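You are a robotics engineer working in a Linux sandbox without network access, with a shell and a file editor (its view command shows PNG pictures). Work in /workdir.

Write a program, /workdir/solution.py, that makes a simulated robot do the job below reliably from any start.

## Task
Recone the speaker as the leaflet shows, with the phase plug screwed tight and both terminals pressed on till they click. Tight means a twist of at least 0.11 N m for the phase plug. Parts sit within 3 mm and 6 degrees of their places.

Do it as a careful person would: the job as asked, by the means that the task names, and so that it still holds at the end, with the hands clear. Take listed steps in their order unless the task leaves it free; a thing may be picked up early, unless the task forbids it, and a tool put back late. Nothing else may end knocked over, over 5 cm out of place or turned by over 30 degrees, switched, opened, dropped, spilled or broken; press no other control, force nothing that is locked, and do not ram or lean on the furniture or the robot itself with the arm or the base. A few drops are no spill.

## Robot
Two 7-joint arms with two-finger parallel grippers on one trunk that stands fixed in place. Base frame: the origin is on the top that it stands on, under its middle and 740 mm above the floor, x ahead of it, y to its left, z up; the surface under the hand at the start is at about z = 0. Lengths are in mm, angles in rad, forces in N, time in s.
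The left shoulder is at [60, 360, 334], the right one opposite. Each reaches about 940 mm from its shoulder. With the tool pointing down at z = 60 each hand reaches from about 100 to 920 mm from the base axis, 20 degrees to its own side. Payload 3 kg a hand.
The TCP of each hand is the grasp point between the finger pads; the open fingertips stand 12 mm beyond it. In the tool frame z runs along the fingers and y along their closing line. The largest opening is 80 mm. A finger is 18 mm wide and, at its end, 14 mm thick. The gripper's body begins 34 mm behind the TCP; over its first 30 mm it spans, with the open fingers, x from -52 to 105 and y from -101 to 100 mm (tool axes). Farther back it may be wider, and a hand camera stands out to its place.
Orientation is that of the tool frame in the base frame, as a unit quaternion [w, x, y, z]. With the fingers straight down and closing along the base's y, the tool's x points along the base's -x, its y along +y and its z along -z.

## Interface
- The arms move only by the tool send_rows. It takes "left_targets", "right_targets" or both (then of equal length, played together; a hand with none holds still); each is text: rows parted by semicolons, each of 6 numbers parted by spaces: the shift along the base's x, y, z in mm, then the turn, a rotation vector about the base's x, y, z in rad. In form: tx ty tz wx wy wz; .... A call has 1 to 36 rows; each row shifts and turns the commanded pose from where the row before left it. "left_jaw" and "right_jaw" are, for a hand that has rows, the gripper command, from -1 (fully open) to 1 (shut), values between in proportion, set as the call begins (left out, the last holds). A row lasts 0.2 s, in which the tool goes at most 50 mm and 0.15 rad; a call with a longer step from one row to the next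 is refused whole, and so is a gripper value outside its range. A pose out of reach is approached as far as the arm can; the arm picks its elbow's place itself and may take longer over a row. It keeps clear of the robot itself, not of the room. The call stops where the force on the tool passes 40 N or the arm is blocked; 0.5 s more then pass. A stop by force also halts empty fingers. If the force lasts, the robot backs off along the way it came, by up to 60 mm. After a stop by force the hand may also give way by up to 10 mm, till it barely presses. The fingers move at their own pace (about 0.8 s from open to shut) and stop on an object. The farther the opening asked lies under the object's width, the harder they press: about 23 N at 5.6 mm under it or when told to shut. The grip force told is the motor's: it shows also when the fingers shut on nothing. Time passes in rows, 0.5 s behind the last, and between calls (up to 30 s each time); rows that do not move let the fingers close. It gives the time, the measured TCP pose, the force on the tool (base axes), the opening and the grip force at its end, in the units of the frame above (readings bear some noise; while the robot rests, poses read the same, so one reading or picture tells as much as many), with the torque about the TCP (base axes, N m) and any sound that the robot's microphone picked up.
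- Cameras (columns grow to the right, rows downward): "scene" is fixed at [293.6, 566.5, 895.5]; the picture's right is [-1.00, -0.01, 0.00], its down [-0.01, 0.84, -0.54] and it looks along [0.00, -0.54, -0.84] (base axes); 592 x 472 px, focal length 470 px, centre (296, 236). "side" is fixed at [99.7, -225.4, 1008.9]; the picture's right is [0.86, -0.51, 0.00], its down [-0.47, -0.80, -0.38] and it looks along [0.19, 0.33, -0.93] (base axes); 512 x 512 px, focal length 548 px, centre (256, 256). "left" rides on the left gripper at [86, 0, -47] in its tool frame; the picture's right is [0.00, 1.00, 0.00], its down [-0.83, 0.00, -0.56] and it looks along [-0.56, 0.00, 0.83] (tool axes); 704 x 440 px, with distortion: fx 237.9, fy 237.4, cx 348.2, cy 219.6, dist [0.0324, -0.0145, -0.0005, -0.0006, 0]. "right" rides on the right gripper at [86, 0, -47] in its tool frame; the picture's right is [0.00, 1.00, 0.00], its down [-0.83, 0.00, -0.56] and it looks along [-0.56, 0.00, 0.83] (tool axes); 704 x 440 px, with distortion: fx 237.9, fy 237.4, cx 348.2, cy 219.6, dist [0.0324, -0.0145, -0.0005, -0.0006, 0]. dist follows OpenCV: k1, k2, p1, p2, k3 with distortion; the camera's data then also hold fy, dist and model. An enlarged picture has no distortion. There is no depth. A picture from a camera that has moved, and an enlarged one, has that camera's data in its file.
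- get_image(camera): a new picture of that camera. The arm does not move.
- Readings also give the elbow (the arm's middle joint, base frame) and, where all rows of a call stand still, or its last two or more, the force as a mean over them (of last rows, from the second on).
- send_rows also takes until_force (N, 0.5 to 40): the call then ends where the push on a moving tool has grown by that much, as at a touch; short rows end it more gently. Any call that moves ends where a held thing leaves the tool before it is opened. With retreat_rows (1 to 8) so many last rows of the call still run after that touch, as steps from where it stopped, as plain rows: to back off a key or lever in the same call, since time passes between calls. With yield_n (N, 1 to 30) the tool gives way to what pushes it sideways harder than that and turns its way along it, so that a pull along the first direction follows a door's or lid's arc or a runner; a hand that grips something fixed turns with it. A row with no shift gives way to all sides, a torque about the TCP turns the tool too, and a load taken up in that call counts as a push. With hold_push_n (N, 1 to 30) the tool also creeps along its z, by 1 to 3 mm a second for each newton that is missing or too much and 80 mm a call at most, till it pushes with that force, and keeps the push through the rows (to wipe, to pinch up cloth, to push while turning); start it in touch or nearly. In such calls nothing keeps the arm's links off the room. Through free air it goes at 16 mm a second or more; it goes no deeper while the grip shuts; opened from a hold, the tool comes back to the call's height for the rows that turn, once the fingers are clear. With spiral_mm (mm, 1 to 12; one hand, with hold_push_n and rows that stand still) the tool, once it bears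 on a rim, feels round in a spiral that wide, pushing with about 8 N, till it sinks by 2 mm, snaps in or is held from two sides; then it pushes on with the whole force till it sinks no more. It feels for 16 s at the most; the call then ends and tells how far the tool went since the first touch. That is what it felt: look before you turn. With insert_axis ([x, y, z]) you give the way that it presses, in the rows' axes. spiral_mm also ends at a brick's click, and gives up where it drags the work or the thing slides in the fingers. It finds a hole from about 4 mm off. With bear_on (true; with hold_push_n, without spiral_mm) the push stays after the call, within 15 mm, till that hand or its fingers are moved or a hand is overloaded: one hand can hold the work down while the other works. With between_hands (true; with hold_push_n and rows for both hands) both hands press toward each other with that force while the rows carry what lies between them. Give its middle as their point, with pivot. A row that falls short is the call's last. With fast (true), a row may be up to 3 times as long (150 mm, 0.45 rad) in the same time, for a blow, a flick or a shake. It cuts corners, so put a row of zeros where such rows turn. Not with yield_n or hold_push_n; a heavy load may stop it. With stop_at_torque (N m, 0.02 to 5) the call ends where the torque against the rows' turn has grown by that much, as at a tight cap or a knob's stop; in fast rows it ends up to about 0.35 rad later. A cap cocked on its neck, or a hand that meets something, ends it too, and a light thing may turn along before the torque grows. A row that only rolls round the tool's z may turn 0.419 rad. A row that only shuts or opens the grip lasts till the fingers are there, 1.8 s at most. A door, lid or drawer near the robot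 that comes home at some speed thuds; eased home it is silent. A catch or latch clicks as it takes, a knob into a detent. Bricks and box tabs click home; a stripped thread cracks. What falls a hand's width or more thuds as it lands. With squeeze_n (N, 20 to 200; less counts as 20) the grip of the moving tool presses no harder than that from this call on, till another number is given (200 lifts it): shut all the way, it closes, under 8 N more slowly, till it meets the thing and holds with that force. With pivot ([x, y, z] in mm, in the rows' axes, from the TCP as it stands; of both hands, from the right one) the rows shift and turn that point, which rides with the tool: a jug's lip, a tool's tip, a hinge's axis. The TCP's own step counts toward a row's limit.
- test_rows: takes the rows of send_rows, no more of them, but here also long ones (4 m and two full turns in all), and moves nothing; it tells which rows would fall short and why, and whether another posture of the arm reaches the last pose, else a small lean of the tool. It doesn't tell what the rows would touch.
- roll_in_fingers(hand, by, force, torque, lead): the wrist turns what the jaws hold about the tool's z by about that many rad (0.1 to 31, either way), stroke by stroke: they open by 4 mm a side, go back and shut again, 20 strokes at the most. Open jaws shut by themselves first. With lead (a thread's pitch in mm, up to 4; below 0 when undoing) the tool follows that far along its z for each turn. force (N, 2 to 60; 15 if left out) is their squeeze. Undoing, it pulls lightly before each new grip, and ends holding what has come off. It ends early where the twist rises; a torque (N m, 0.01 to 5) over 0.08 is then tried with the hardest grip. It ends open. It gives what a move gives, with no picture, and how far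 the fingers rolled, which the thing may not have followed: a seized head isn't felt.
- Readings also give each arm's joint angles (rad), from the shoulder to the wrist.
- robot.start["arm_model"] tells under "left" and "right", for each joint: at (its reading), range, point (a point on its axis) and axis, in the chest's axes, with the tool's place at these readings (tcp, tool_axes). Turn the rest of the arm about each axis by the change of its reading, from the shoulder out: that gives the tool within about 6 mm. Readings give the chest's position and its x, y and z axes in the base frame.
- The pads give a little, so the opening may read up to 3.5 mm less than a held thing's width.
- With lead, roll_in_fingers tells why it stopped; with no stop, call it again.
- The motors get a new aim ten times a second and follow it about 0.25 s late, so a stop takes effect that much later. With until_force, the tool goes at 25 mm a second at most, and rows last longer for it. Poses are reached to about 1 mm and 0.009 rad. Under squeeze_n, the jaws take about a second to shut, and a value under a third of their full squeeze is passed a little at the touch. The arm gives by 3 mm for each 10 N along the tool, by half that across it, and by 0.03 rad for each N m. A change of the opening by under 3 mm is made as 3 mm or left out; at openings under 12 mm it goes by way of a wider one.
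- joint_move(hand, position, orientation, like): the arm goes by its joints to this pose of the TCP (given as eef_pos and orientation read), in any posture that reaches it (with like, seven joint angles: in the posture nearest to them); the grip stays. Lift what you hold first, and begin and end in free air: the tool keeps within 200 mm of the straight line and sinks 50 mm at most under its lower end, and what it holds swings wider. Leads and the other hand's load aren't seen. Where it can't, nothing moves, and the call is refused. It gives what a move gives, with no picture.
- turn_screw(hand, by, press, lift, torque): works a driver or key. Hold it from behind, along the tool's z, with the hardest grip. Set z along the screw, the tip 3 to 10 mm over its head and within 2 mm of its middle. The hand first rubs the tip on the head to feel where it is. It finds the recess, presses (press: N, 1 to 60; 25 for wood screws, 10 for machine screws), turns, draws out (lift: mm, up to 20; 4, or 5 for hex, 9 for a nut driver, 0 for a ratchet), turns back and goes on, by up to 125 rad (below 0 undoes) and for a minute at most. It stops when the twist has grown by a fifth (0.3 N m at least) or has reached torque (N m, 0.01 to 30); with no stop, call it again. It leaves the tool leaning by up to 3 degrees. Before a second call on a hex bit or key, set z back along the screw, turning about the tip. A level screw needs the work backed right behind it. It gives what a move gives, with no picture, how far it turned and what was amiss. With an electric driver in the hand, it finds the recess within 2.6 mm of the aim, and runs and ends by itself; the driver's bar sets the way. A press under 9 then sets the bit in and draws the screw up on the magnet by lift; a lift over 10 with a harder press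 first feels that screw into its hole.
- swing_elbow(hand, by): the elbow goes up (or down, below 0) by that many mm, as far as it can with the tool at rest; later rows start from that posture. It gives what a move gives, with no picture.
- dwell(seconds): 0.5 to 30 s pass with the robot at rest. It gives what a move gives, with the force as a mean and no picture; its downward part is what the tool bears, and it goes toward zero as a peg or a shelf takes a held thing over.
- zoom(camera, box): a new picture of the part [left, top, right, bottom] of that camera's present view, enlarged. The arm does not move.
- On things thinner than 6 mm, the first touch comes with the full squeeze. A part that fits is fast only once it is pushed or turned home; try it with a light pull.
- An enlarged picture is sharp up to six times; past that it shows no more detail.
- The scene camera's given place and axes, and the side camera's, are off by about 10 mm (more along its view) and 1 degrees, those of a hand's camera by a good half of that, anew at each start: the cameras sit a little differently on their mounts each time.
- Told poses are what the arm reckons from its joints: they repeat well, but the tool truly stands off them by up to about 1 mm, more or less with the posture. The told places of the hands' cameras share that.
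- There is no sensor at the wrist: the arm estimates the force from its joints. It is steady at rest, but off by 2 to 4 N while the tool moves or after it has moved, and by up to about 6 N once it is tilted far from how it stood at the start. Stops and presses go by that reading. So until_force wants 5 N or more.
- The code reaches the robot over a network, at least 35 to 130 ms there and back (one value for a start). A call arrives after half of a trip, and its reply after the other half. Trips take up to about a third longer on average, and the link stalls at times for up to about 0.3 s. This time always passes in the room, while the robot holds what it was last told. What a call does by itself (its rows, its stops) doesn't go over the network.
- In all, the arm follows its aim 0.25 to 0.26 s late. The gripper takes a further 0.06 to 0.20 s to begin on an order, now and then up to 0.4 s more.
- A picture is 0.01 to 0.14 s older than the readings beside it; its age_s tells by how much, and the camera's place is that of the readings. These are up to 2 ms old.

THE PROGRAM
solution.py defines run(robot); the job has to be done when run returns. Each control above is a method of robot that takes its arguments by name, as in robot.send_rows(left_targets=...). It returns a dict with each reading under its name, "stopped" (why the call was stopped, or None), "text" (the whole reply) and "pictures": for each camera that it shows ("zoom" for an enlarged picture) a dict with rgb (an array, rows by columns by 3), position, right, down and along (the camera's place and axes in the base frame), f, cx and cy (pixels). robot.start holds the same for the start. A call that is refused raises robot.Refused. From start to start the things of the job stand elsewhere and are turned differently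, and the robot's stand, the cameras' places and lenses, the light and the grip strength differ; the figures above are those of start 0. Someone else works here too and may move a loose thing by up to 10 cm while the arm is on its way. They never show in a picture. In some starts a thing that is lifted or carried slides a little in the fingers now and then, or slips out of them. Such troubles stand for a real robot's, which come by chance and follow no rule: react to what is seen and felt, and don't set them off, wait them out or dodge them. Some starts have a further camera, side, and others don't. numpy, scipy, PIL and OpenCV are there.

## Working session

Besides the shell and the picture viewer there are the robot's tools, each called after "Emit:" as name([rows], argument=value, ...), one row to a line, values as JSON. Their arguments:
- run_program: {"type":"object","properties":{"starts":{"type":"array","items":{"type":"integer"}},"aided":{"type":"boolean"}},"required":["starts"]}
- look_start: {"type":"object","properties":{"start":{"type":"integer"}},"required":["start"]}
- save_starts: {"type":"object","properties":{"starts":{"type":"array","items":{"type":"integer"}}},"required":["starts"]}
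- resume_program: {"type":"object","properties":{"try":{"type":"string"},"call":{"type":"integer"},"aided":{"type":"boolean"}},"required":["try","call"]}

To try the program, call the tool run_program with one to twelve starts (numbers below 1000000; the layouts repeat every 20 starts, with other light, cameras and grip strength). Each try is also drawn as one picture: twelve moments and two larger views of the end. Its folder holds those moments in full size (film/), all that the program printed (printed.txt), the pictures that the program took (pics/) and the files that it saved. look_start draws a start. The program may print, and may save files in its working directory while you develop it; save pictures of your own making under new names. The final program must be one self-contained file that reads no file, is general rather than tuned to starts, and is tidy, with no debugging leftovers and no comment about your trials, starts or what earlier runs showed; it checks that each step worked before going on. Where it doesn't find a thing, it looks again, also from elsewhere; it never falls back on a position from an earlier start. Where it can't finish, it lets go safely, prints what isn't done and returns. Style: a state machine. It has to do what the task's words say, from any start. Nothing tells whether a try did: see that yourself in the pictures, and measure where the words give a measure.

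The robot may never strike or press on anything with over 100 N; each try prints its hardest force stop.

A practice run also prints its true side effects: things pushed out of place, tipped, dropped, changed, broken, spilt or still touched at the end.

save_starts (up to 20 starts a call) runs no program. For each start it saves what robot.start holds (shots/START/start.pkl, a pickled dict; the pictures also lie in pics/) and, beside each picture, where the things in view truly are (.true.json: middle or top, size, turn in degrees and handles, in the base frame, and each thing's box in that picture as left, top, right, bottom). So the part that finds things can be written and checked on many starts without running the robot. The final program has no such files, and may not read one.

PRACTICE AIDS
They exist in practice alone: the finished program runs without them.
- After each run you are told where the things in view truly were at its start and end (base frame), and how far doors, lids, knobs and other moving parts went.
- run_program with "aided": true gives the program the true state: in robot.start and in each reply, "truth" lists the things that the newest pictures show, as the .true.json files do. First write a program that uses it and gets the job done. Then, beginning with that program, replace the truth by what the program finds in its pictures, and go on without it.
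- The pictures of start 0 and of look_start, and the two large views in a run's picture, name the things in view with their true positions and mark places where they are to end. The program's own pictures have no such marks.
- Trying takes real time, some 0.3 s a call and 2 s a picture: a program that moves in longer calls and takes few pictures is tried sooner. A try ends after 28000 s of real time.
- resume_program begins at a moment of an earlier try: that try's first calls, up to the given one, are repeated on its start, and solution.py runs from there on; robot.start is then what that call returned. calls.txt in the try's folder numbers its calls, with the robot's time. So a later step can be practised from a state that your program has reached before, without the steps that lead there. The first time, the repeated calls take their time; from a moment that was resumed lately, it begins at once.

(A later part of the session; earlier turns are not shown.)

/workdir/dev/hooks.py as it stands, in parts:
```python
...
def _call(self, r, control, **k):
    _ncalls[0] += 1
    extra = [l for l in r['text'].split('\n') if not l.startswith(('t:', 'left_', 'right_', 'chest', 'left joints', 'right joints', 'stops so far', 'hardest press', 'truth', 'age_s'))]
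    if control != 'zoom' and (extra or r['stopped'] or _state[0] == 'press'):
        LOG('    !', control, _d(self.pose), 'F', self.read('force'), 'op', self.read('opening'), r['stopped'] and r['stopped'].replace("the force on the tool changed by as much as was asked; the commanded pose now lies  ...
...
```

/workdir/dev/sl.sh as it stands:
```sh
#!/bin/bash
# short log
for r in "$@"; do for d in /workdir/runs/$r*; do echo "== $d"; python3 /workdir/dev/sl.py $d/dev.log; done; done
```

Emit:
run_program(starts=[410,411,412,413,414,415,416,417,418,419], aided=true)

```text
start 410: the program ran to its end; ended at 863 s after 504 calls; force stops 0; side effects: none; picture: runs/031_start410/film.png
truly, at the start (base frame, mm): voice coil middle [260.0, 228.0, 30.0], turned -90.0 degrees; yellow spider middle [405.0, -128.0, 11.0], turned -90.0 degrees; paper cone middle [367.0, 328.0, 20.0], turned -90.0 degrees; cork gasket middle [433.0, -244.0, 11.0], turned -90.0 degrees; cork gasket middle [379.0, -244.0, 11.0], turned -90.0 degrees; cork gasket middle [325.0, -244.0, 11.0], turned -90.0 degrees; cork gasket middle [271.0, -244.0, 11.0], turned -90.0 degrees; phase plug middle [253.0, 298.0, 36.0], turned -90.0 degrees; red terminal middle [148.0, -116.0, 8.0], turned -63.0 degrees; black terminal middle [199.0, -105.0, 8.0], turned 144.0 degrees; recone leaflet middle [599.0, 73.0, 133.0], turned -89.0 degrees; cream parts tray middle [345.0, -190.0, 7.0], turned -90.0 degrees; green parts tray middle [345.0, 310.0, 9.0], turned -90.0 degrees; speaker basket middle [340.0, 65.0, 43.0], turned -90.0 degrees; red grille cloth middle [436.0, 557.0, 21.0], its own corners [[453.0, 646.0, 1.0], [517.0, 549.0, 1.0], [337.0, 503.0, 1.0], [368.0, 551.0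, 37.0]], 23% lying open
truly, at the end (base frame, mm): voice coil middle [356.0, 65.0, 37.0], turned -110.0 degrees; yellow spider middle [356.0, 66.0, 50.0], turned -80.0 degrees; paper cone middle [357.0, 65.0, 71.0], turned -90.0 degrees; cork gasket middle [429.0, 66.0, 88.0], turned -89.0 degrees; cork gasket middle [358.0, -7.0, 88.0], turned -180.0 degrees; cork gasket middle [357.0, 137.0, 88.0], turned 1.0 degrees; cork gasket middle [285.0, 65.0, 88.0], turned 90.0 degrees; phase plug middle [357.0, 65.0, 82.0], turned -130.0 degrees; red terminal middle [246.0, 45.0, 44.0], turned -21.0 degrees; black terminal middle [246.0, 85.0, 44.0], turned 172.0 degrees; red grille cloth middle [436.0, 557.0, 21.0], its own corners [[453.0, 646.0, 1.0], [517.0, 549.0, 1.0], [337.0, 503.0, 1.0], [368.0, 551.0, 37.0]], 23% lying open; green parts tray middle [345.0, 310.0, 9.0], turned -90.0 degrees; cream parts tray middle [345.0, -190.0, 7.0], turned -90.0 degrees

start 411: the program ran to its end; ended at 905 s after 595 calls; force stops 0; side effects: none; picture: runs/031_start411/film.png
truly, at the start (base frame, mm): voice coil middle [210.0, 228.0, 30.0], turned -90.0 degrees; yellow spider middle [372.0, -123.0, 11.0], turned -95.0 degrees; paper cone middle [317.0, 328.0, 20.0], turned -90.0 degrees; cork gasket middle [390.0, -241.0, 11.0], turned -95.0 degrees; cork gasket middle [336.0, -236.0, 11.0], turned -95.0 degrees; cork gasket middle [282.0, -231.0, 11.0], turned -95.0 degrees; cork gasket middle [228.0, -227.0, 11.0], turned -95.0 degrees; phase plug middle [203.0, 298.0, 36.0], turned -90.0 degrees; red terminal middle [122.0, -103.0, 8.0], turned -26.0 degrees; black terminal middle [149.0, -138.0, 8.0], turned 175.0 degrees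; recone leaflet middle [560.0, 75.0, 133.0], turned -90.0 degrees; green parts tray middle [295.0, 310.0, 9.0], turned -90.0 degrees; cream parts tray middle [307.0, -180.0, 7.0], turned -95.0 degrees; speaker basket middle [290.0, 65.0, 43.0], turned -90.0 degrees; red grille cloth middle [386.0, 557.0, 21.0], its own corners [[403.0, 646.0, 1.0], [467.0, 549.0, 1.0], [287.0, 503.0, 1.0], [318.0, 551.0, 37.0]], 23% lying open
truly, at the end (base frame, mm): voice coil middle [307.0, 65.0, 37.0], turned -102.0 degrees; yellow spider middle [306.0, 65.0, 50.0], turned -104.0 degrees; paper cone middle [306.0, 65.0, 71.0], turned -102.0 degrees; cork gasket middle [379.0, 61.0, 88.0], turned -92.0 degrees; cork gasket middle [305.0, -8.0, 88.0], turned 177.0 degrees; cork gasket middle [235.0, 67.0, 88.0], turned 88.0 degrees; cork gasket middle [309.0, 137.0, 88.0], turned -2.0 degrees; phase plug middle [307.0, 64.0, 82.0], turned -170.0 degrees; red terminal middle [195.0, 48.0, 44.0], turned -35.0 degrees; black terminal middle [197.0, 88.0, 44.0], turned 179.0 degrees; red grille cloth middle [386.0, 557.0, 21.0], its own corners [[403.0, 646.0, 1.0], [467.0, 549.0, 1.0], [287.0, 503.0, 1.0], [318.0, 551.0, 37.0]], 23% lying open; green parts tray middle [295.0, 310.0, 9.0], turned -90.0 degrees; recone leaflet middle [560.0, 75.0, 133.0], turned -90.0 degrees; cream parts tray middle [307.0, -180.0, 7.0], turned -95.0 degrees

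start 412: the program ran to its end; ended at 831 s after 512 calls; force stops 0; side effects: none; picture: runs/031_start412/film.png
truly, at the start (base frame, mm): voice coil middle [260.0, 228.0, 30.0], turned -90.0 degrees; yellow spider middle [405.0, -128.0, 11.0], turned -90.0 degrees; paper cone middle [395.0, 284.0, 20.0], turned -166.0 degrees; cork gasket middle [433.0, -244.0, 11.0], turned -90.0 degrees; cork gasket middle [379.0, -244.0, 11.0], turned -90.0 degrees; cork gasket middle [325.0, -244.0, 11.0], turned -90.0 degrees; cork gasket middle [271.0, -244.0, 11.0], turned -90.0 degrees; phase plug middle [245.0, 319.0, 18.0], turned 70.0 degrees; red terminal middle [119.0, -90.0, 8.0], turned 82.0 degrees; black terminal middle [171.0, -153.0, 8.0], turned 73.0 degrees; recone leaflet middle [610.0, 75.0, 133.0], turned -90.0 degrees; cream parts tray middle [345.0, -190.0, 7.0], turned -90.0 degrees; speaker basket middle [340.0, 65.0, 43.0], turned -90.0 degrees; green parts tray middle [345.0, 310.0, 9.0], turned -90.0 degrees
truly, at the end (base frame, mm): voice coil middle [357.0, 64.0, 37.0], turned -111.0 degrees; yellow spider middle [356.0, 64.0, 50.0], turned -82.0 degrees; paper cone middle [358.0, 64.0, 71.0], turned 163.0 degrees; cork gasket middle [429.0, 62.0, 88.0], turned -92.0 degrees; cork gasket middle [355.0, -9.0, 88.0], turned 179.0 degrees; cork gasket middle [358.0, 137.0, 88.0], turned -1.0 degrees; cork gasket middle [284.0, 66.0, 88.0], turned 89.0 degrees; phase plug middle [357.0, 64.0, 82.0], turned -34.0 degrees; red terminal middle [245.0, 47.0, 44.0], turned -21.0 degrees; black terminal middle [246.0, 87.0, 44.0], turned -131.0 degrees; red grille cloth middle [436.0, 557.0, 21.0], its own corners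 [[453.0, 646.0, 1.0], [517.0, 549.0, 1.0], [337.0, 503.0, 1.0], [368.0, 551.0, 37.0]], 23% lying open; green parts tray middle [345.0, 310.0, 9.0], turned -90.0 degrees; cream parts tray middle [345.0, -190.0, 7.0], turned -90.0 degrees; recone leaflet middle [610.0, 75.0, 133.0], turned -90.0 degrees

start 413: the program ran to its end; ended at 1015 s after 620 calls; force stops 0; side effects: none; picture: runs/031_start413/film.png
truly, at the start (base frame, mm): voice coil middle [250.0, 117.0, 30.0], turned -90.0 degrees; yellow spider middle [294.0, -218.0, 11.0], turned 0.0 degrees; paper cone middle [357.0, 216.0, 20.0], turned -90.0 degrees; cork gasket middle [446.0, -249.0, 11.0], turned 85.0 degrees; cork gasket middle [379.0, -344.0, 11.0], turned -90.0 degrees; cork gasket middle [325.0, -344.0, 11.0], turned -90.0 degrees; cork gasket middle [271.0, -344.0, 11.0], turned -90.0 degrees; phase plug middle [259.0, 220.0, 18.0], turned 3.0 degrees; red terminal middle [211.0, -207.0, 8.0], turned -179.0 degrees; black terminal middle [174.0, -278.0, 8.0], turned -79.0 degrees; recone leaflet middle [609.0, 14.0, 133.0], turned -90.0 degrees; cream parts tray middle [345.0, -290.0, 7.0], turned -90.0 degrees; speaker basket middle [341.0, -35.0, 43.0], turned -90.0 degrees; green parts tray middle [335.0, 198.0, 9.0], turned -90.0 degrees
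truly, at the end (base frame, mm): voice coil middle [356.0, -34.0, 37.0], turned -121.0 degrees; yellow spider middle [356.0, -35.0, 50.0], turned 21.0 degrees; paper cone middle [356.0, -34.0, 71.0], turned -100.0 degrees; cork gasket middle [357.0, -107.0, 88.0], turned -179.0 degrees; cork gasket middle [285.0, -35.0, 88.0], turned 91.0 degrees; cork gasket middle [356.0, 38.0, 88.0], turned 1.0 degrees; cork gasket middle [428.0, -34.0, 88.0], turned -90.0 degrees; phase plug middle [357.0, -34.0, 82.0], turned -172.0 degrees; red terminal middle [246.0, -56.0, 44.0], turned 45.0 degrees; black terminal middle [245.0, -16.0, 44.0], turned -118.0 degrees; red grille cloth middle [436.0, 457.0, 21.0], its own corners [[453.0, 546.0, 1.0], [517.0, 450.0, 1.0], [337.0, 403.0, 1.0], [367.0, 451.0, 37.0]], 23% lying open; cream parts tray middle [345.0, -290.0, 7.0], turned -90.0 degrees

start 414: the program ran to its end; ended at 858 s after 539 calls; force stops 0; side effects: none; picture: runs/031_start414/film.png
truly, at the start (base frame, mm): voice coil middle [262.0, 219.0, 30.0], turned -89.0 degrees; yellow spider middle [423.0, -132.0, 11.0], turned -98.0 degrees; paper cone middle [367.0, 322.0, 20.0], turned -89.0 degrees; cork gasket middle [434.0, -251.0, 11.0], turned -98.0 degrees; cork gasket middle [380.0, -243.0, 11.0], turned -98.0 degrees; cork gasket middle [327.0, -235.0, 11.0], turned -98.0 degrees; cork gasket middle [251.0, -224.0, 11.0], turned 110.0 degrees; phase plug middle [253.0, 261.0, 18.0], turned -50.0 degrees; red terminal middle [162.0, -113.0, 8.0], turned 81.0 degrees; black terminal middle [252.0, -124.0, 13.0], turned -96.0 degrees; recone leaflet middle [610.0, 75.0, 133.0], turned -90.0 degrees; cream parts tray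 middle [354.0, -185.0, 7.0], turned -98.0 degrees; speaker basket middle [340.0, 65.0, 43.0], turned -90.0 degrees; green parts tray middle [345.0, 303.0, 9.0], turned -89.0 degrees
truly, at the end (base frame, mm): voice coil middle [357.0, 64.0, 37.0], turned -108.0 degrees; yellow spider middle [358.0, 64.0, 50.0], turned -78.0 degrees; paper cone middle [357.0, 65.0, 71.0], turned -99.0 degrees; cork gasket middle [285.0, 65.0, 88.0], turned 90.0 degrees; cork gasket middle [429.0, 66.0, 88.0], turned -90.0 degrees; cork gasket middle [356.0, 138.0, 88.0], turned 0.0 degrees; cork gasket middle [357.0, -7.0, 88.0], turned -180.0 degrees; phase plug middle [357.0, 65.0, 82.0], turned 58.0 degrees; red terminal middle [246.0, 45.0, 44.0], turned -83.0 degrees; black terminal middle [246.0, 85.0, 44.0], turned -133.0 degrees; red grille cloth middle [436.0, 557.0, 21.0], its own corners [[453.0, 646.0, 1.0], [517.0, 550.0, 1.0], [337.0, 503.0, 1.0], [367.0, 551.0, 37.0]], 23% lying open; green parts tray middle [345.0, 303.0, 9.0], turned -89.0 degrees; cream parts tray middle [354.0, -185.0, 7.0], turned -98.0 degrees; recone leaflet middle [610.0, 75.0, 133.0], turned -90.0 degrees

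start 415: the program ran to its end; ended at 874 s after 524 calls; force stops 0; side effects: none; picture: runs/031_start415/film.png
truly, at the start (base frame, mm): voice coil middle [224.0, 172.0, 30.0], turned -84.0 degrees; yellow spider middle [369.0, -169.0, 11.0], turned -94.0 degrees; paper cone middle [321.0, 282.0, 20.0], turned -84.0 degrees; cork gasket middle [389.0, -286.0, 11.0], turned -94.0 degrees; cork gasket middle [335.0, -282.0, 11.0], turned -94.0 degrees; cork gasket middle [281.0, -279.0, 11.0], turned -94.0 degrees; cork gasket middle [227.0, -275.0, 11.0], turned -94.0 degrees; phase plug middle [204.0, 266.0, 18.0], turned 67.0 degrees; red terminal middle [140.0, -152.0, 8.0], turned 106.0 degrees; black terminal middle [41.0, -138.0, 8.0], turned 51.0 degrees; recone leaflet middle [561.0, 26.0, 133.0], turned -91.0 degrees; green parts tray middle [301.0, 262.0, 9.0], turned -84.0 degrees; speaker basket middle [290.0, 15.0, 43.0], turned -90.0 degrees; cream parts tray middle [305.0, -226.0, 7.0], turned -94.0 degrees
truly, at the end (base frame, mm): voice coil middle [306.0, 16.0, 37.0], turned -103.0 degrees; yellow spider middle [306.0, 17.0, 50.0], turned -112.0 degrees; paper cone middle [307.0, 17.0, 71.0], turned -103.0 degrees; cork gasket middle [380.0, 19.0, 88.0], turned -88.0 degrees; cork gasket middle [309.0, -55.0, 88.0], turned -178.0 degrees; cork gasket middle [235.0, 14.0, 88.0], turned 92.0 degrees; cork gasket middle [305.0, 89.0, 88.0], turned 1.0 degrees; phase plug middle [307.0, 17.0, 82.0], turned -28.0 degrees; red terminal middle [197.0, -7.0, 44.0], turned -11.0 degrees; black terminal middle [195.0, 33.0, 44.0], turned -94.0 degrees; red grille cloth middle [386.0, 507.0, 21.0], its own corners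 [[403.0, 596.0, 1.0], [467.0, 500.0, 1.0], [287.0, 453.0, 1.0], [317.0, 501.0, 37.0]], 23% lying open; cream parts tray middle [305.0, -226.0, 7.0], turned -94.0 degrees

start 416: the program ran to its end; ended at 1057 s after 676 calls; force stops 0; side effects: none; picture: runs/031_start416/film.png
truly, at the start (base frame, mm): voice coil middle [208.0, 227.0, 30.0], turned -87.0 degrees; yellow spider middle [358.0, -121.0, 11.0], turned -94.0 degrees; paper cone middle [345.0, 277.0, 20.0], turned 1.0 degrees; cork gasket middle [379.0, -239.0, 11.0], turned -94.0 degrees; cork gasket middle [325.0, -235.0, 11.0], turned -94.0 degrees; cork gasket middle [271.0, -232.0, 11.0], turned -94.0 degrees; cork gasket middle [217.0, -228.0, 11.0], turned -94.0 degrees; phase plug middle [197.0, 296.0, 36.0], turned -87.0 degrees; red terminal middle [202.0, -95.0, 13.0], turned 168.0 degrees; black terminal middle [126.0, -115.0, 8.0], turned 72.0 degrees; recone leaflet middle [553.0, 58.0, 133.0], turned -93.0 degrees; cream parts tray middle [294.0, -179.0, 7.0], turned -94.0 degrees
truly, at the end (base frame, mm): voice coil middle [307.0, 65.0, 37.0], turned -107.0 degrees; yellow spider middle [308.0, 65.0, 50.0], turned -94.0 degrees; paper cone middle [307.0, 65.0, 71.0], turned 1.0 degrees; cork gasket middle [379.0, 63.0, 88.0], turned -90.0 degrees; cork gasket middle [307.0, 137.0, 88.0], turned 1.0 degrees; cork gasket middle [235.0, 65.0, 88.0], turned 90.0 degrees; cork gasket middle [307.0, -7.0, 88.0], turned 180.0 degrees; phase plug middle [307.0, 65.0, 82.0], turned -86.0 degrees; red terminal middle [202.0, -95.0, 13.0], turned 168.0 degrees; black terminal middle [262.0, -219.0, 15.0], turned 3.0 degrees; red grille cloth middle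 [386.0, 557.0, 21.0], its own corners [[403.0, 646.0, 1.0], [467.0, 549.0, 1.0], [287.0, 503.0, 1.0], [318.0, 551.0, 37.0]], 23% lying open; green parts tray middle [288.0, 314.0, 9.0], turned -87.0 degrees
Not done: black terminal, red terminal

start 417: the program ran to its end; ended at 865 s after 504 calls; force stops 0; side effects: none; picture: runs/031_start417/film.png
truly, at the start (base frame, mm): voice coil middle [260.0, 228.0, 30.0], turned -90.0 degrees; yellow spider middle [418.0, -113.0, 11.0], turned -89.0 degrees; paper cone middle [367.0, 328.0, 20.0], turned -90.0 degrees; cork gasket middle [448.0, -229.0, 11.0], turned -89.0 degrees; cork gasket middle [394.0, -229.0, 11.0], turned -89.0 degrees; cork gasket middle [340.0, -230.0, 11.0], turned -89.0 degrees; cork gasket middle [286.0, -231.0, 11.0], turned -89.0 degrees; phase plug middle [253.0, 298.0, 36.0], turned -90.0 degrees; red terminal middle [170.0, -111.0, 8.0], turned -144.0 degrees; black terminal middle [196.0, -167.0, 8.0], turned 41.0 degrees; recone leaflet middle [599.0, 67.0, 133.0], turned -90.0 degrees; green parts tray middle [345.0, 310.0, 9.0], turned -90.0 degrees; speaker basket middle [340.0, 65.0, 43.0], turned -90.0 degrees; cream parts tray middle [359.0, -176.0, 7.0], turned -89.0 degrees; red grille cloth middle [436.0, 557.0, 21.0], its own corners [[453.0, 646.0, 1.0], [517.0, 550.0, 1.0], [337.0, 503.0, 1.0], [367.0, 551.0, 37.0]], 23% lying open
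truly, at the end (base frame, mm): voice coil middle [357.0, 65.0, 37.0], turned -111.0 degrees; yellow spider middle [357.0, 64.0, 50.0], turned -30.0 degrees; paper cone middle [357.0, 65.0, 71.0], turned -100.0 degrees; cork gasket middle [285.0, 65.0, 88.0], turned 89.0 degrees; cork gasket middle [429.0, 65.0, 88.0], turned -91.0 degrees; cork gasket middle [358.0, 137.0, 88.0], turned -1.0 degrees; cork gasket middle [356.0, -6.0, 88.0], turned 179.0 degrees; phase plug middle [357.0, 65.0, 82.0], turned -121.0 degrees; red terminal middle [246.0, 46.0, 44.0], turned -91.0 degrees; black terminal middle [246.0, 86.0, 44.0], turned 176.0 degrees; red grille cloth middle [436.0, 557.0, 21.0], its own corners [[453.0, 646.0, 1.0], [517.0, 550.0, 1.0], [337.0, 503.0, 1.0], [367.0, 551.0, 37.0]], 23% lying open; green parts tray middle [345.0, 310.0, 9.0], turned -90.0 degrees; cream parts tray middle [359.0, -176.0, 7.0], turned -89.0 degrees

start 418: the program ran to its end; ended at 894 s after 523 calls; force stops 0; side effects: none; picture: runs/031_start418/film.png
truly, at the start (base frame, mm): voice coil middle [249.0, 223.0, 30.0], turned -93.0 degrees; yellow spider middle [416.0, -124.0, 11.0], turned -95.0 degrees; paper cone middle [362.0, 317.0, 20.0], turned -93.0 degrees; cork gasket middle [433.0, -242.0, 11.0], turned -95.0 degrees; cork gasket middle [380.0, -237.0, 11.0], turned -95.0 degrees; cork gasket middle [326.0, -232.0, 11.0], turned -95.0 degrees; cork gasket middle [272.0, -227.0, 11.0], turned -95.0 degrees; phase plug middle [246.0, 293.0, 36.0], turned -93.0 degrees; red terminal middle [127.0, -92.0, 8.0], turned -156.0 degrees; black terminal middle [157.0, -187.0, 8.0], turned 158.0 degrees; recone leaflet middle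 [605.0, 85.0, 133.0], turned -89.0 degrees; cream parts tray middle [351.0, -180.0, 7.0], turned -95.0 degrees; speaker basket middle [340.0, 65.0, 43.0], turned -90.0 degrees; green parts tray middle [339.0, 300.0, 9.0], turned -93.0 degrees
truly, at the end (base frame, mm): voice coil middle [357.0, 63.0, 37.0], turned -110.0 degrees; yellow spider middle [356.0, 64.0, 50.0], turned -37.0 degrees; paper cone middle [357.0, 64.0, 71.0], turned -102.0 degrees; cork gasket middle [357.0, -9.0, 88.0], turned 179.0 degrees; cork gasket middle [284.0, 66.0, 88.0], turned 89.0 degrees; cork gasket middle [430.0, 63.0, 88.0], turned -91.0 degrees; cork gasket middle [359.0, 137.0, 88.0], turned -2.0 degrees; phase plug middle [357.0, 64.0, 82.0], turned -85.0 degrees; red terminal middle [245.0, 47.0, 44.0], turned -124.0 degrees; black terminal middle [246.0, 87.0, 44.0], turned -134.0 degrees; red grille cloth middle [436.0, 557.0, 21.0], its own corners [[453.0, 646.0, 1.0], [517.0, 550.0, 1.0], [337.0, 503.0, 1.0], [367.0, 551.0, 37.0]], 23% lying open; green parts tray middle [339.0, 300.0, 9.0], turned -93.0 degrees; cream parts tray middle [351.0, -180.0, 7.0], turned -95.0 degrees; recone leaflet middle [605.0, 85.0, 133.0], turned -89.0 degrees

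start 419: the program ran to its end; ended at 779 s after 503 calls; force stops 0; side effects: none; picture: runs/031_start419/film.png
truly, at the start (base frame, mm): voice coil middle [258.0, 123.0, 30.0], turned -86.0 degrees; yellow spider middle [394.0, -211.0, 11.0], turned -91.0 degrees; paper cone middle [357.0, 231.0, 20.0], turned -86.0 degrees; cork gasket middle [421.0, -327.0, 11.0], turned -91.0 degrees; cork gasket middle [367.0, -326.0, 11.0], turned -91.0 degrees; cork gasket middle [313.0, -326.0, 11.0], turned -91.0 degrees; cork gasket middle [259.0, -325.0, 11.0], turned -91.0 degrees; phase plug middle [246.0, 193.0, 36.0], turned -86.0 degrees; red terminal middle [260.0, -207.0, 13.0], turned -36.0 degrees; black terminal middle [108.0, -190.0, 8.0], turned 133.0 degrees; recone leaflet middle [596.0, 54.0, 133.0], turned -90.0 degrees; cream parts tray middle [333.0, -272.0, 7.0], turned -91.0 degrees; speaker basket middle [341.0, -35.0, 43.0], turned -90.0 degrees; green parts tray middle [337.0, 211.0, 9.0], turned -86.0 degrees
truly, at the end (base frame, mm): voice coil middle [356.0, -35.0, 37.0], turned -120.0 degrees; yellow spider middle [357.0, -35.0, 50.0], turned -119.0 degrees; paper cone middle [357.0, -35.0, 71.0], turned -91.0 degrees; cork gasket middle [286.0, -35.0, 88.0], turned 90.0 degrees; cork gasket middle [429.0, -36.0, 88.0], turned -90.0 degrees; cork gasket middle [357.0, -107.0, 88.0], turned 180.0 degrees; cork gasket middle [357.0, 37.0, 88.0], turned 0.0 degrees; phase plug middle [357.0, -35.0, 82.0], turned -116.0 degrees; red terminal middle [246.0, -55.0, 44.0], turned 138.0 degrees; black terminal middle [246.0, -15.0, 44.0], turned -53.0 degrees; red grille cloth middle [436.0, 457.0, 21.0], its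 own corners [[453.0, 546.0, 1.0], [517.0, 450.0, 1.0], [337.0, 403.0, 1.0], [367.0, 451.0, 37.0]], 23% lying open; cream parts tray middle [333.0, -272.0, 7.0], turned -91.0 degrees
```

```bash
cd /workdir; sed -i "s/'truth', 'age_s'))\]/'truth', 'age_s', 'head pan'))]/" dev/hooks.py; for d in runs/030* runs/031*; do n=$(grep -c "head pan" $d/dev.log); echo -n "${d: -3}:$n "; sed -i "/None \['head pan, tilt: [^']*'\]$/d; s/'head pan, tilt: [^']*',\? \?//" $d/dev.log; done; echo; dev/sl.sh 030 | cut -c1-420; dev/sl.sh 031 | cut -c1-700
```

```text
400:0 401:325 402:0 403:0 404:0 405:0 406:0 407:0 408:322 409:0 410:0 411:0 412:0 413:0 414:0 415:0 416:0 417:0 418:0 419:0 
== /workdir/runs/030_start400
vc@71 Sr NO-sees ; R / s@137 R / c@173 R | L ; L ; L ; R / pp@385<1~5?> Xr down rel ; Tr down rel ; Sr ca[0.2] scr[-4.9!] / bt@624 Tl down rel ; Sr ca[-0.6] pr[-2.0!] / rt@729 Xl down rel ; Tl down rel ; Xl down rel ; Tl down rel ; Sl ca[-0.4] pr[-1.4!] REVIEW ok ok ok ok FINISH
== /workdir/runs/030_start401
vc@71 R / s@127 R / c@180 R | L ; L ; L ; R / pp@398 Xr down rel ; Tr down rel ; Sr ca[-0.3] scr[-5.4!] / bt@628 Tl down rel ; Sr ca[-0.1] pr[-1.4!] / rt@737 Xl down rel ; Tl down rel ; Sl ca[-0.6] pr[-1.9!] REVIEW ok ok ok ok FINISH
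== /workdir/runs/030_start402
vc@70 R / s@123 Sr NO-sees ; L / c@189 R | L ; L ; L ; R / pp@403 Sr ca[-0.0] scr[-4.5!] / bt@562 Xl down rel ; Tl down rel ; Sr ca[0.1] pr[-1.2!] / rt@694 Tl down rel ; Sl ca[0.0] pr[-1.3!] REVIEW ok ok ok ok FINISH
== /workdir/runs/030_start403
vc@68 NO-pin SEARCH ; R / s@174 R / c@225 R | L ; L ; L ; R / pp@429<5~0?> Xr down rel ;<1~11?> Tr down rel ; Sr ca[0.4] scr[-3.0!] / bt@676 Tl down rel ; Sr ca[-0.7] pr[-1.8!] / rt@781 Tl down?~ rel ; Sl ca[-0.5] pr[-1.7!] REVIEW ok ok ok ok FINISH
== /workdir/runs/030_start404
vc@73 R / s@129 R / c@182 R | L ; L ; L ; Sr NO-sees ; R / pp@406??~ Xr down rel ; Tr down rel ; Sr ca[0.0] scr[-4.5!] / bt@638 Xl down rel ; Tl down rel ; Sr ca[-0.7] pr[-2.1!] / rt@770 Tl down rel ; Sl ca[-0.3] pr[-1.8!] REVIEW ok ok ok ok FINISH
== /workdir/runs/030_start405
vc@70 R / s@122 R / c@172 R | L ; L ; L ; R / pp@384~ Xr down rel ; Tl down rel ; Sl ca[-0.0] scr[-5.0!] / bt@630 Tl down rel ; Sl ca[-0.2] pr[-1.5!] / rt@733 Tl down rel ; Sl ca[-0.4] pr[-1.8!] REVIEW ok ok ok ok FINISH
== /workdir/runs/030_start406
vc@70 R / s@126 R / c@178 R | Sl c down rel ; R ; R ; L ; L / pp@448<1~8?> Sr ca[-0.4] scr[-5.7!] / bt@617 Xl down rel ; Tl down rel ; Sr ca[-0.1] pr[-1.2!] / rt@757 Xl down rel ; Tl down rel ; Sl ca[-0.4] pr[-1.6!] REVIEW ok ok ok ok FINISH
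== /workdir/runs/030_start407
vc@69 NO-pin SEARCH??~ ; R / s@201 R / c@236 R | L ; L ; L ; R / pp@446 Sr ca[-0.2] scr[-4.2!] / bt@608 Xl down rel ; Tl down rel ; Sr ca[-0.4] pr[-1.7!] / rt@744 Tl down rel ; Sl ca[-0.3] pr[-1.5!] REVIEW ok ok ok ok FINISH
== /workdir/runs/030_start408
vc@70 R / s@123 R / c@176 R | L ; L ; L ; R / pp@390 Xr down rel ; Tr down rel ; Sr ca[-0.0] scr[-4.7!] / bt@633 Tl down rel ; Sr ca[-0.1] pr[-1.4!] / rt@739 Xl down rel ; Tl down rel ; Sl ca[-0.6] pr[-1.9!] REVIEW ok ok ok ok FINISH
== /workdir/runs/030_start409
vc@69 R / s@125 R / c@176 R | ; L ; Sl NO-sees ; R ; ; R ; Xl down rel ; L / pp@480 Sr ca[-0.2] scr[-3.4!] / bt@648 Xl down rel ; Tl down rel ; Sr ca[-0.8] pr[-2.0!] / rt@778 Tl down rel ; Sl ca[-0.2] pr[-1.5!] REVIEW ok ok ok ok FINISH
== /workdir/runs/031_start410
vc@74 R / s@131 R / c@183 R | R ; R ; L ; L / pp@410 Sr ca[-0.3] scr[-5.6!] / bt@576 Xl down rel ; Tl down rel ; Sr ca[-0.4] pr[-1.5!] / rt@714 Xl down rel ; Tl down rel ; Sl ca[-0.4] pr[-1.6!] REVIEW ok ok ok ok FINISH
== /workdir/runs/031_start411
vc@75 R / s@133 R / c@184 R | L ; L ; L ; L / pp@384<4~32?> Xr down rel ; Sr c {0.0 stopped in row 1 (right hand): the held thing left the tool; the commanded pose is now}~ rel SEARCH ; Sr ca[-0.0] scr[-3.0!] / bt@635 Tl down rel ; Xl down rel ; Sr ca[25.8]a[-0.6] pr[-1.9!] / rt@772 Xl down rel ; Tl down rel ; Sl ca[-0.7] pr[-1.8!] REVIEW ok ok ok ok FINISH
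== /workdir/runs/031_start412
vc@68 R / s@119 R / c@168 L | L ; R ; L ; L / pp@383 Xr down rel ; Tr down rel ; Sr ca[-0.0] scr[-6.7!] / bt@618 Tl down rel ; Sr ca[-0.7] pr[-1.7!] / rt@717 Tl down rel ; Sl ca[-0.4] pr[-1.6!] REVIEW ok ok ok ok FINISH
== /workdir/runs/031_start413
vc@70 SEARCH<1~6?> ; R / s@137 L / c@177 R | L ; Sr ca[1.0] NOTSIT ; L ; L ; L / pp@436 Tr down rel ; Sr {0.0 stopped in row 3 (right hand): the held thing left the tool; the commanded pose is now} rel HUNT ; Sr ca[0.3] scr[-4.7!] / bt@742 Xl down rel ; Tr down rel ; Sr ca[-0.1] pr[-1.5!] / rt@881 Xl down rel ; Tl down rel ; Sl ca[-0.3] pr[-1.5!] REVIEW ok ok ok ok FINISH
== /workdir/runs/031_start414
vc@69 R / s@125 R / c@160 R | L ; L ; L ; R / pp@365<6~19?> Xr down rel ; Tr down rel ; Sr ca[-0.0] scr[-4.0!] / bt@611 Xl down rel ; Tl down rel ; Sr ca[-0.5] pr[-1.6!] / rt@743 Tl down rel ; Sl ca[-0.3] pr[-1.6!] REVIEW ok ok ok ok FINISH
== /workdir/runs/031_start415
vc@66 R / s@122 L / c@163 R | L ; L ; L ; L / pp@378 Xr down rel ; Tr down rel ; Sr ca[0.2] scr[-4.9!] / bt@614<6~0?> Xl down rel ; Tl down rel ; Sl ca[-0.1] pr[-1.2!] / rt@758 Tl down rel ; Sl ca[-0.5] pr[-1.6!] REVIEW ok ok ok ok FINISH
== /workdir/runs/031_start416
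vc@73 R / s@132 R / c@182 R | L ; L ; Sl c down rel ; L ; L / pp@407<4~8?> Xr down {24.4 None ["right hand out of reach, approached as far as the arm can: row 17 (row 17: the}~ rel ; Sr ca[-0.3] scr[-6.2!] / bt@619 Tl down rel ; Xl down rel ; Xl down rel ; Xl down rel ; Xl down rel ; Xl down rel ; Xl down rel ; Xl down rel ; Xl down rel ; Xl down rel ; Xl down rel ; Xl down rel ; Xl down rel ; Xl down rel GIVE_UP FINISH
== /workdir/runs/031_start417
vc@72 R / s@127 L / c@171 R | L ; L ; L ; R / pp@391 NO-pin SEARCH<1~4?> ; Sr ca[-0.1] scr[-4.6!] / bt@600 Tl down rel ; Sr ca[-0.6] pr[-1.6!] / rt@705<24~0?> Xl down rel ; Tl down rel ; Sl ca[-0.3] pr[-1.7!] REVIEW ok ok ok ok FINISH
== /workdir/runs/031_start418
vc@70 R / s@126 L / c@168 R | Sl NO-sees ; L ; L ; R ; R / pp@405 NO-pin SEARCH<1~4?> ; Sr ca[-0.2] scr[-6.5!] / bt@611 Tl down rel ; Tr down rel ; Sr ca[-0.6] pr[-1.9!] / rt@758~~~ Tr down rel ; Sr ca[-0.7] pr[-1.8!] REVIEW ok ok ok ok FINISH
== /workdir/runs/031_start419
SEARCH / vc@97 Sr NO-sees ; R / s@144 L / c@182 R | L ; L ; L ; R / pp@395 Sr ca[0.0] scr[-6.0!] / bt@544 Tl down<1~5?> rel ; Sl ca[1.1] pr[-1.6!] / rt@634 Xl down rel ; Tr down rel ; Sr ca[-0.5] pr[-1.8!] REVIEW ok ok ok ok FINISH
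```

```bash
cd /workdir; grep -n "" runs/031_start416/dev.log | sed -n '/INSPECT t=619/,$p' | cut -c1-190 | grep -v "pic " | head -70
```

```text
310:INSPECT t=619 cpu=61 black terminal 
313:  pin True black t[ 125.7 -115.3    7.8] z[ 95 -30   0] q0.76 err[-0.3 -0.3 -0.2] tilt90
314:APPROACH t=633 cpu=62 black terminal 
315:PICK t=639 cpu=63 black terminal T left w15 o30
317:  sees True black t[ 126.  -115.3    7.8] z[ 95 -32   0] q0.77 err[-0.  -0.3 -0.2] tilt90
319:  sees True black t[ 126.  -115.1    7.7] z[ 95 -31   0] q0.76 err[ 0.  -0.1 -0.3] tilt90
321:  hold True op 14.8 [-1.4  0.4 12.3] lean 90.0 black t[ 125.8 -115.3   60. ] z[ 95 -31   0] q0.82 err[ 0.8 -0.3 -1. ] tilt90
322:SET_DOWN t=647 cpu=63 black terminal 
324:  hold True op 14.8 [-0.2  0.4 12.1] lean 11.7 black t[ 287.8 -152.    43.8] z[ 1 20 98] q0.85 err[-0.2  0.1 -0.2] tilt12
325:    ! send_rows (288.2 -159.8 25.9 h90 t-36) F [0.0, -1.3, 0.8] op 14.8 stopped in row 10 (left hand): touch ["stopped in row 10 (left hand): the force on the tool changed by as much as 
326:RELEASE t=660 cpu=64 black terminal 
327:INSPECT t=664 cpu=64 black terminal 
330:  pin True black t[ 288.5 -154.6   14.9] z[  0   0 100] q0.68 err[ 0.5 -0.6 -0.1] tilt0
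331:APPROACH t=676 cpu=65 black terminal 
332:PICK t=682 cpu=66 black terminal X left w15 o30
334:  sees True black t[ 288.6 -154.4   14.8] z[  0   0 100] q0.69 err[ 0.6 -0.4 -0.2] tilt0
336:  sees True black t[ 288.3 -154.5   14.8] z[  0   0 100] q0.74 err[ 0.4 -0.5 -0.2] tilt0
338:  hold True op 14.8 [-7.  -0.  10.1] lean 0.1 black t[ 288.8 -154.8   68.3] z[  0   0 100] q0.68 err[ 0.8 -0.8 -0.7] tilt0
339:SET_DOWN t=689 cpu=66 black terminal 
341:  hold True op 14.8 [-6.9  0.2 10.3] lean 0.4 black t[ 260.  -215.1   45.8] z[  1   0 100] q0.67 err[ 0.  -0.1 -0.2] tilt0
342:    ! send_rows (258.8 -212.5 26.6 h-60 t20) F [-1.3, -1.0, 1.0] op 14.8 stopped in row 11 (left hand): touch ["stopped in row 11 (left hand): the force on the tool changed by as much as
343:RELEASE t=696 cpu=66 black terminal 
344:INSPECT t=700 cpu=66 black terminal 
347:  pin True black t[ 260.2 -214.6   14.9] z[  0   0 100] q0.71 err[ 0.2 -0.6 -0.1] tilt0
348:APPROACH t=705 cpu=67 black terminal 
349:PICK t=711 cpu=68 black terminal X left w15 o30
351:  sees True black t[ 260.4 -214.6   14.9] z[  0   0 100] q0.71 err[ 0.4 -0.6 -0.1] tilt0
353:  sees True black t[ 260.5 -214.5   14.9] z[  0   0 100] q0.72 err[ 0.5 -0.5 -0.1] tilt0
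355:  hold True op 14.6 [-8.1 -0.  10.4] lean 0.3 black t[ 260.8 -215.    67.2] z[  0   0 100] q0.68 err[-0.2 -1.   0.2] tilt0
356:SET_DOWN t=719 cpu=69 black terminal 
358:  hold True op 14.6 [-7.9  0.  10.6] lean 0.3 black t[ 290.2 -155.    45. ] z[  0  -1 100] q0.71 err[0.2 0.  0. ] tilt0
359:    ! send_rows (287.8 -152.0 27.6 h-60 t20) F [0.5, -0.9, 2.2] op 14.6 stopped in row 11 (left hand): touch ["stopped in row 11 (left hand): the force on the tool changed by as much as 
360:RELEASE t=725 cpu=69 black terminal 
361:INSPECT t=728 cpu=69 black terminal 
364:  pin True black t[ 289.5 -154.9   14.9] z[  0   0 100] q0.69 err[ 0.5  0.1 -0.1] tilt0
365:APPROACH t=733 cpu=70 black terminal 
366:PICK t=739 cpu=71 black terminal X left w15 o30
368:  sees True black t[ 290.  -155.2   14.8] z[  0   0 100] q0.76 err[ 1.  -0.2 -0.2] tilt0
370:  hold True op 14.6 [ 1.2  0.1 12.1] lean 0.1 black t[ 290.5 -154.4   68.3] z[  0   0 100] q0.94 err[ 0.5 -0.4  0.3] tilt0
371:SET_DOWN t=746 cpu=71 black terminal 
373:  hold True op 14.6 [ 1.5  0.2 12.3] lean 0.1 black t[ 260.4 -216.    45.2] z[  0   0 100] q0.94 err[0.4 0.  0.2] tilt0
374:    ! send_rows (258.2 -213.8 26.8 h-60 t-20) F [0.7, -0.5, 1.2] op 14.6 stopped in row 11 (left hand): touch ["stopped in row 11 (left hand): the force on the tool changed by as much as
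375:RELEASE t=752 cpu=72 black terminal 
376:INSPECT t=755 cpu=72 black terminal 
379:  pin True black t[ 259.4 -216.1   14.9] z[  0   0 100] q0.70 err[ 0.5 -0.1 -0.1] tilt0
380:APPROACH t=760 cpu=73 black terminal 
381:PICK t=766 cpu=74 black terminal X left w15 o30
383:  sees True black t[ 259.9 -215.8   14.8] z[  0   0 100] q0.72 err[ 0.9  0.2 -0.2] tilt0
385:  hold True op 14.8 [ 0.5  0.2 12.1] lean 0.3 black t[ 260.3 -216.5   68. ] z[ -1   0 100] q0.92 err[ 0.3 -0.5 -0. ] tilt0
386:SET_DOWN t=774 cpu=74 black terminal 
388:  hold True op 14.8 [ 0.8  0.4 12.3] lean 0.5 black t[ 291.6 -156.    43.4] z[ -1   0 100] q0.92 err[ 0.6  0.  -0.6] tilt0
389:    ! send_rows (289.7 -153.4 26.6 h-60 t-20) F [0.9, -1.7, 1.7] op 14.8 stopped in row 11 (left hand): touch ["stopped in row 11 (left hand): the force on the tool changed by as much as
390:RELEASE t=780 cpu=75 black terminal 
391:INSPECT t=783 cpu=75 black terminal 
394:  pin True black t[ 291.2 -156.2   14.9] z[  0   0 100] q0.67 err[ 0.3 -0.2 -0.1] tilt0
395:APPROACH t=787 cpu=75 black terminal 
396:PICK t=792 cpu=76 black terminal X left w15 o30
398:  sees True black t[ 291.3 -156.5   14.8] z[  0   0 100] q0.71 err[ 0.3 -0.5 -0.2] tilt0
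400:  sees True black t[ 291.  -156.9   14.8] z[  0   0 100] q0.72 err[ 0.1 -0.9 -0.2] tilt0
402:  hold True op 14.8 [-7.7  0.6 11. ] lean 1.0 black t[ 291.1 -156.9   67.6] z[ -2   0 100] q0.65 err[ 0.2 -0.9 -0.4] tilt0
403:SET_DOWN t=800 cpu=77 black terminal 
405:  hold True op 14.8 [-7.5  0.1 10.6] lean 0.8 black t[ 261.1 -217.3   44.6] z[ -1  -1 100] q0.68 err[ 0.1 -0.2 -0.4] tilt0
406:    ! send_rows (259.3 -214.4 27.3 h-60 t20) F [-0.3, -0.4, 1.5] op 14.8 stopped in row 11 (left hand): touch ["stopped in row 11 (left hand): the force on the tool changed by as much as
407:RELEASE t=806 cpu=77 black terminal 
408:INSPECT t=810 cpu=77 black terminal 
411:  pin True black t[ 260.8 -216.5   14.9] z[  0   0 100] q0.69 err[-0.2  0.6 -0.1] tilt0
412:APPROACH t=814 cpu=78 black terminal 
413:PICK t=820 cpu=79 black terminal X left w15 o30
415:  sees True black t[ 260.6 -217.    14.9] z[  0   0 100] q0.74 err[-0.4  0.1 -0.1] tilt0
417:  sees True black t[ 260.8 -216.9   14.8] z[  0   0 100] q0.69 err[-0.2  0.1 -0.2] tilt0
```

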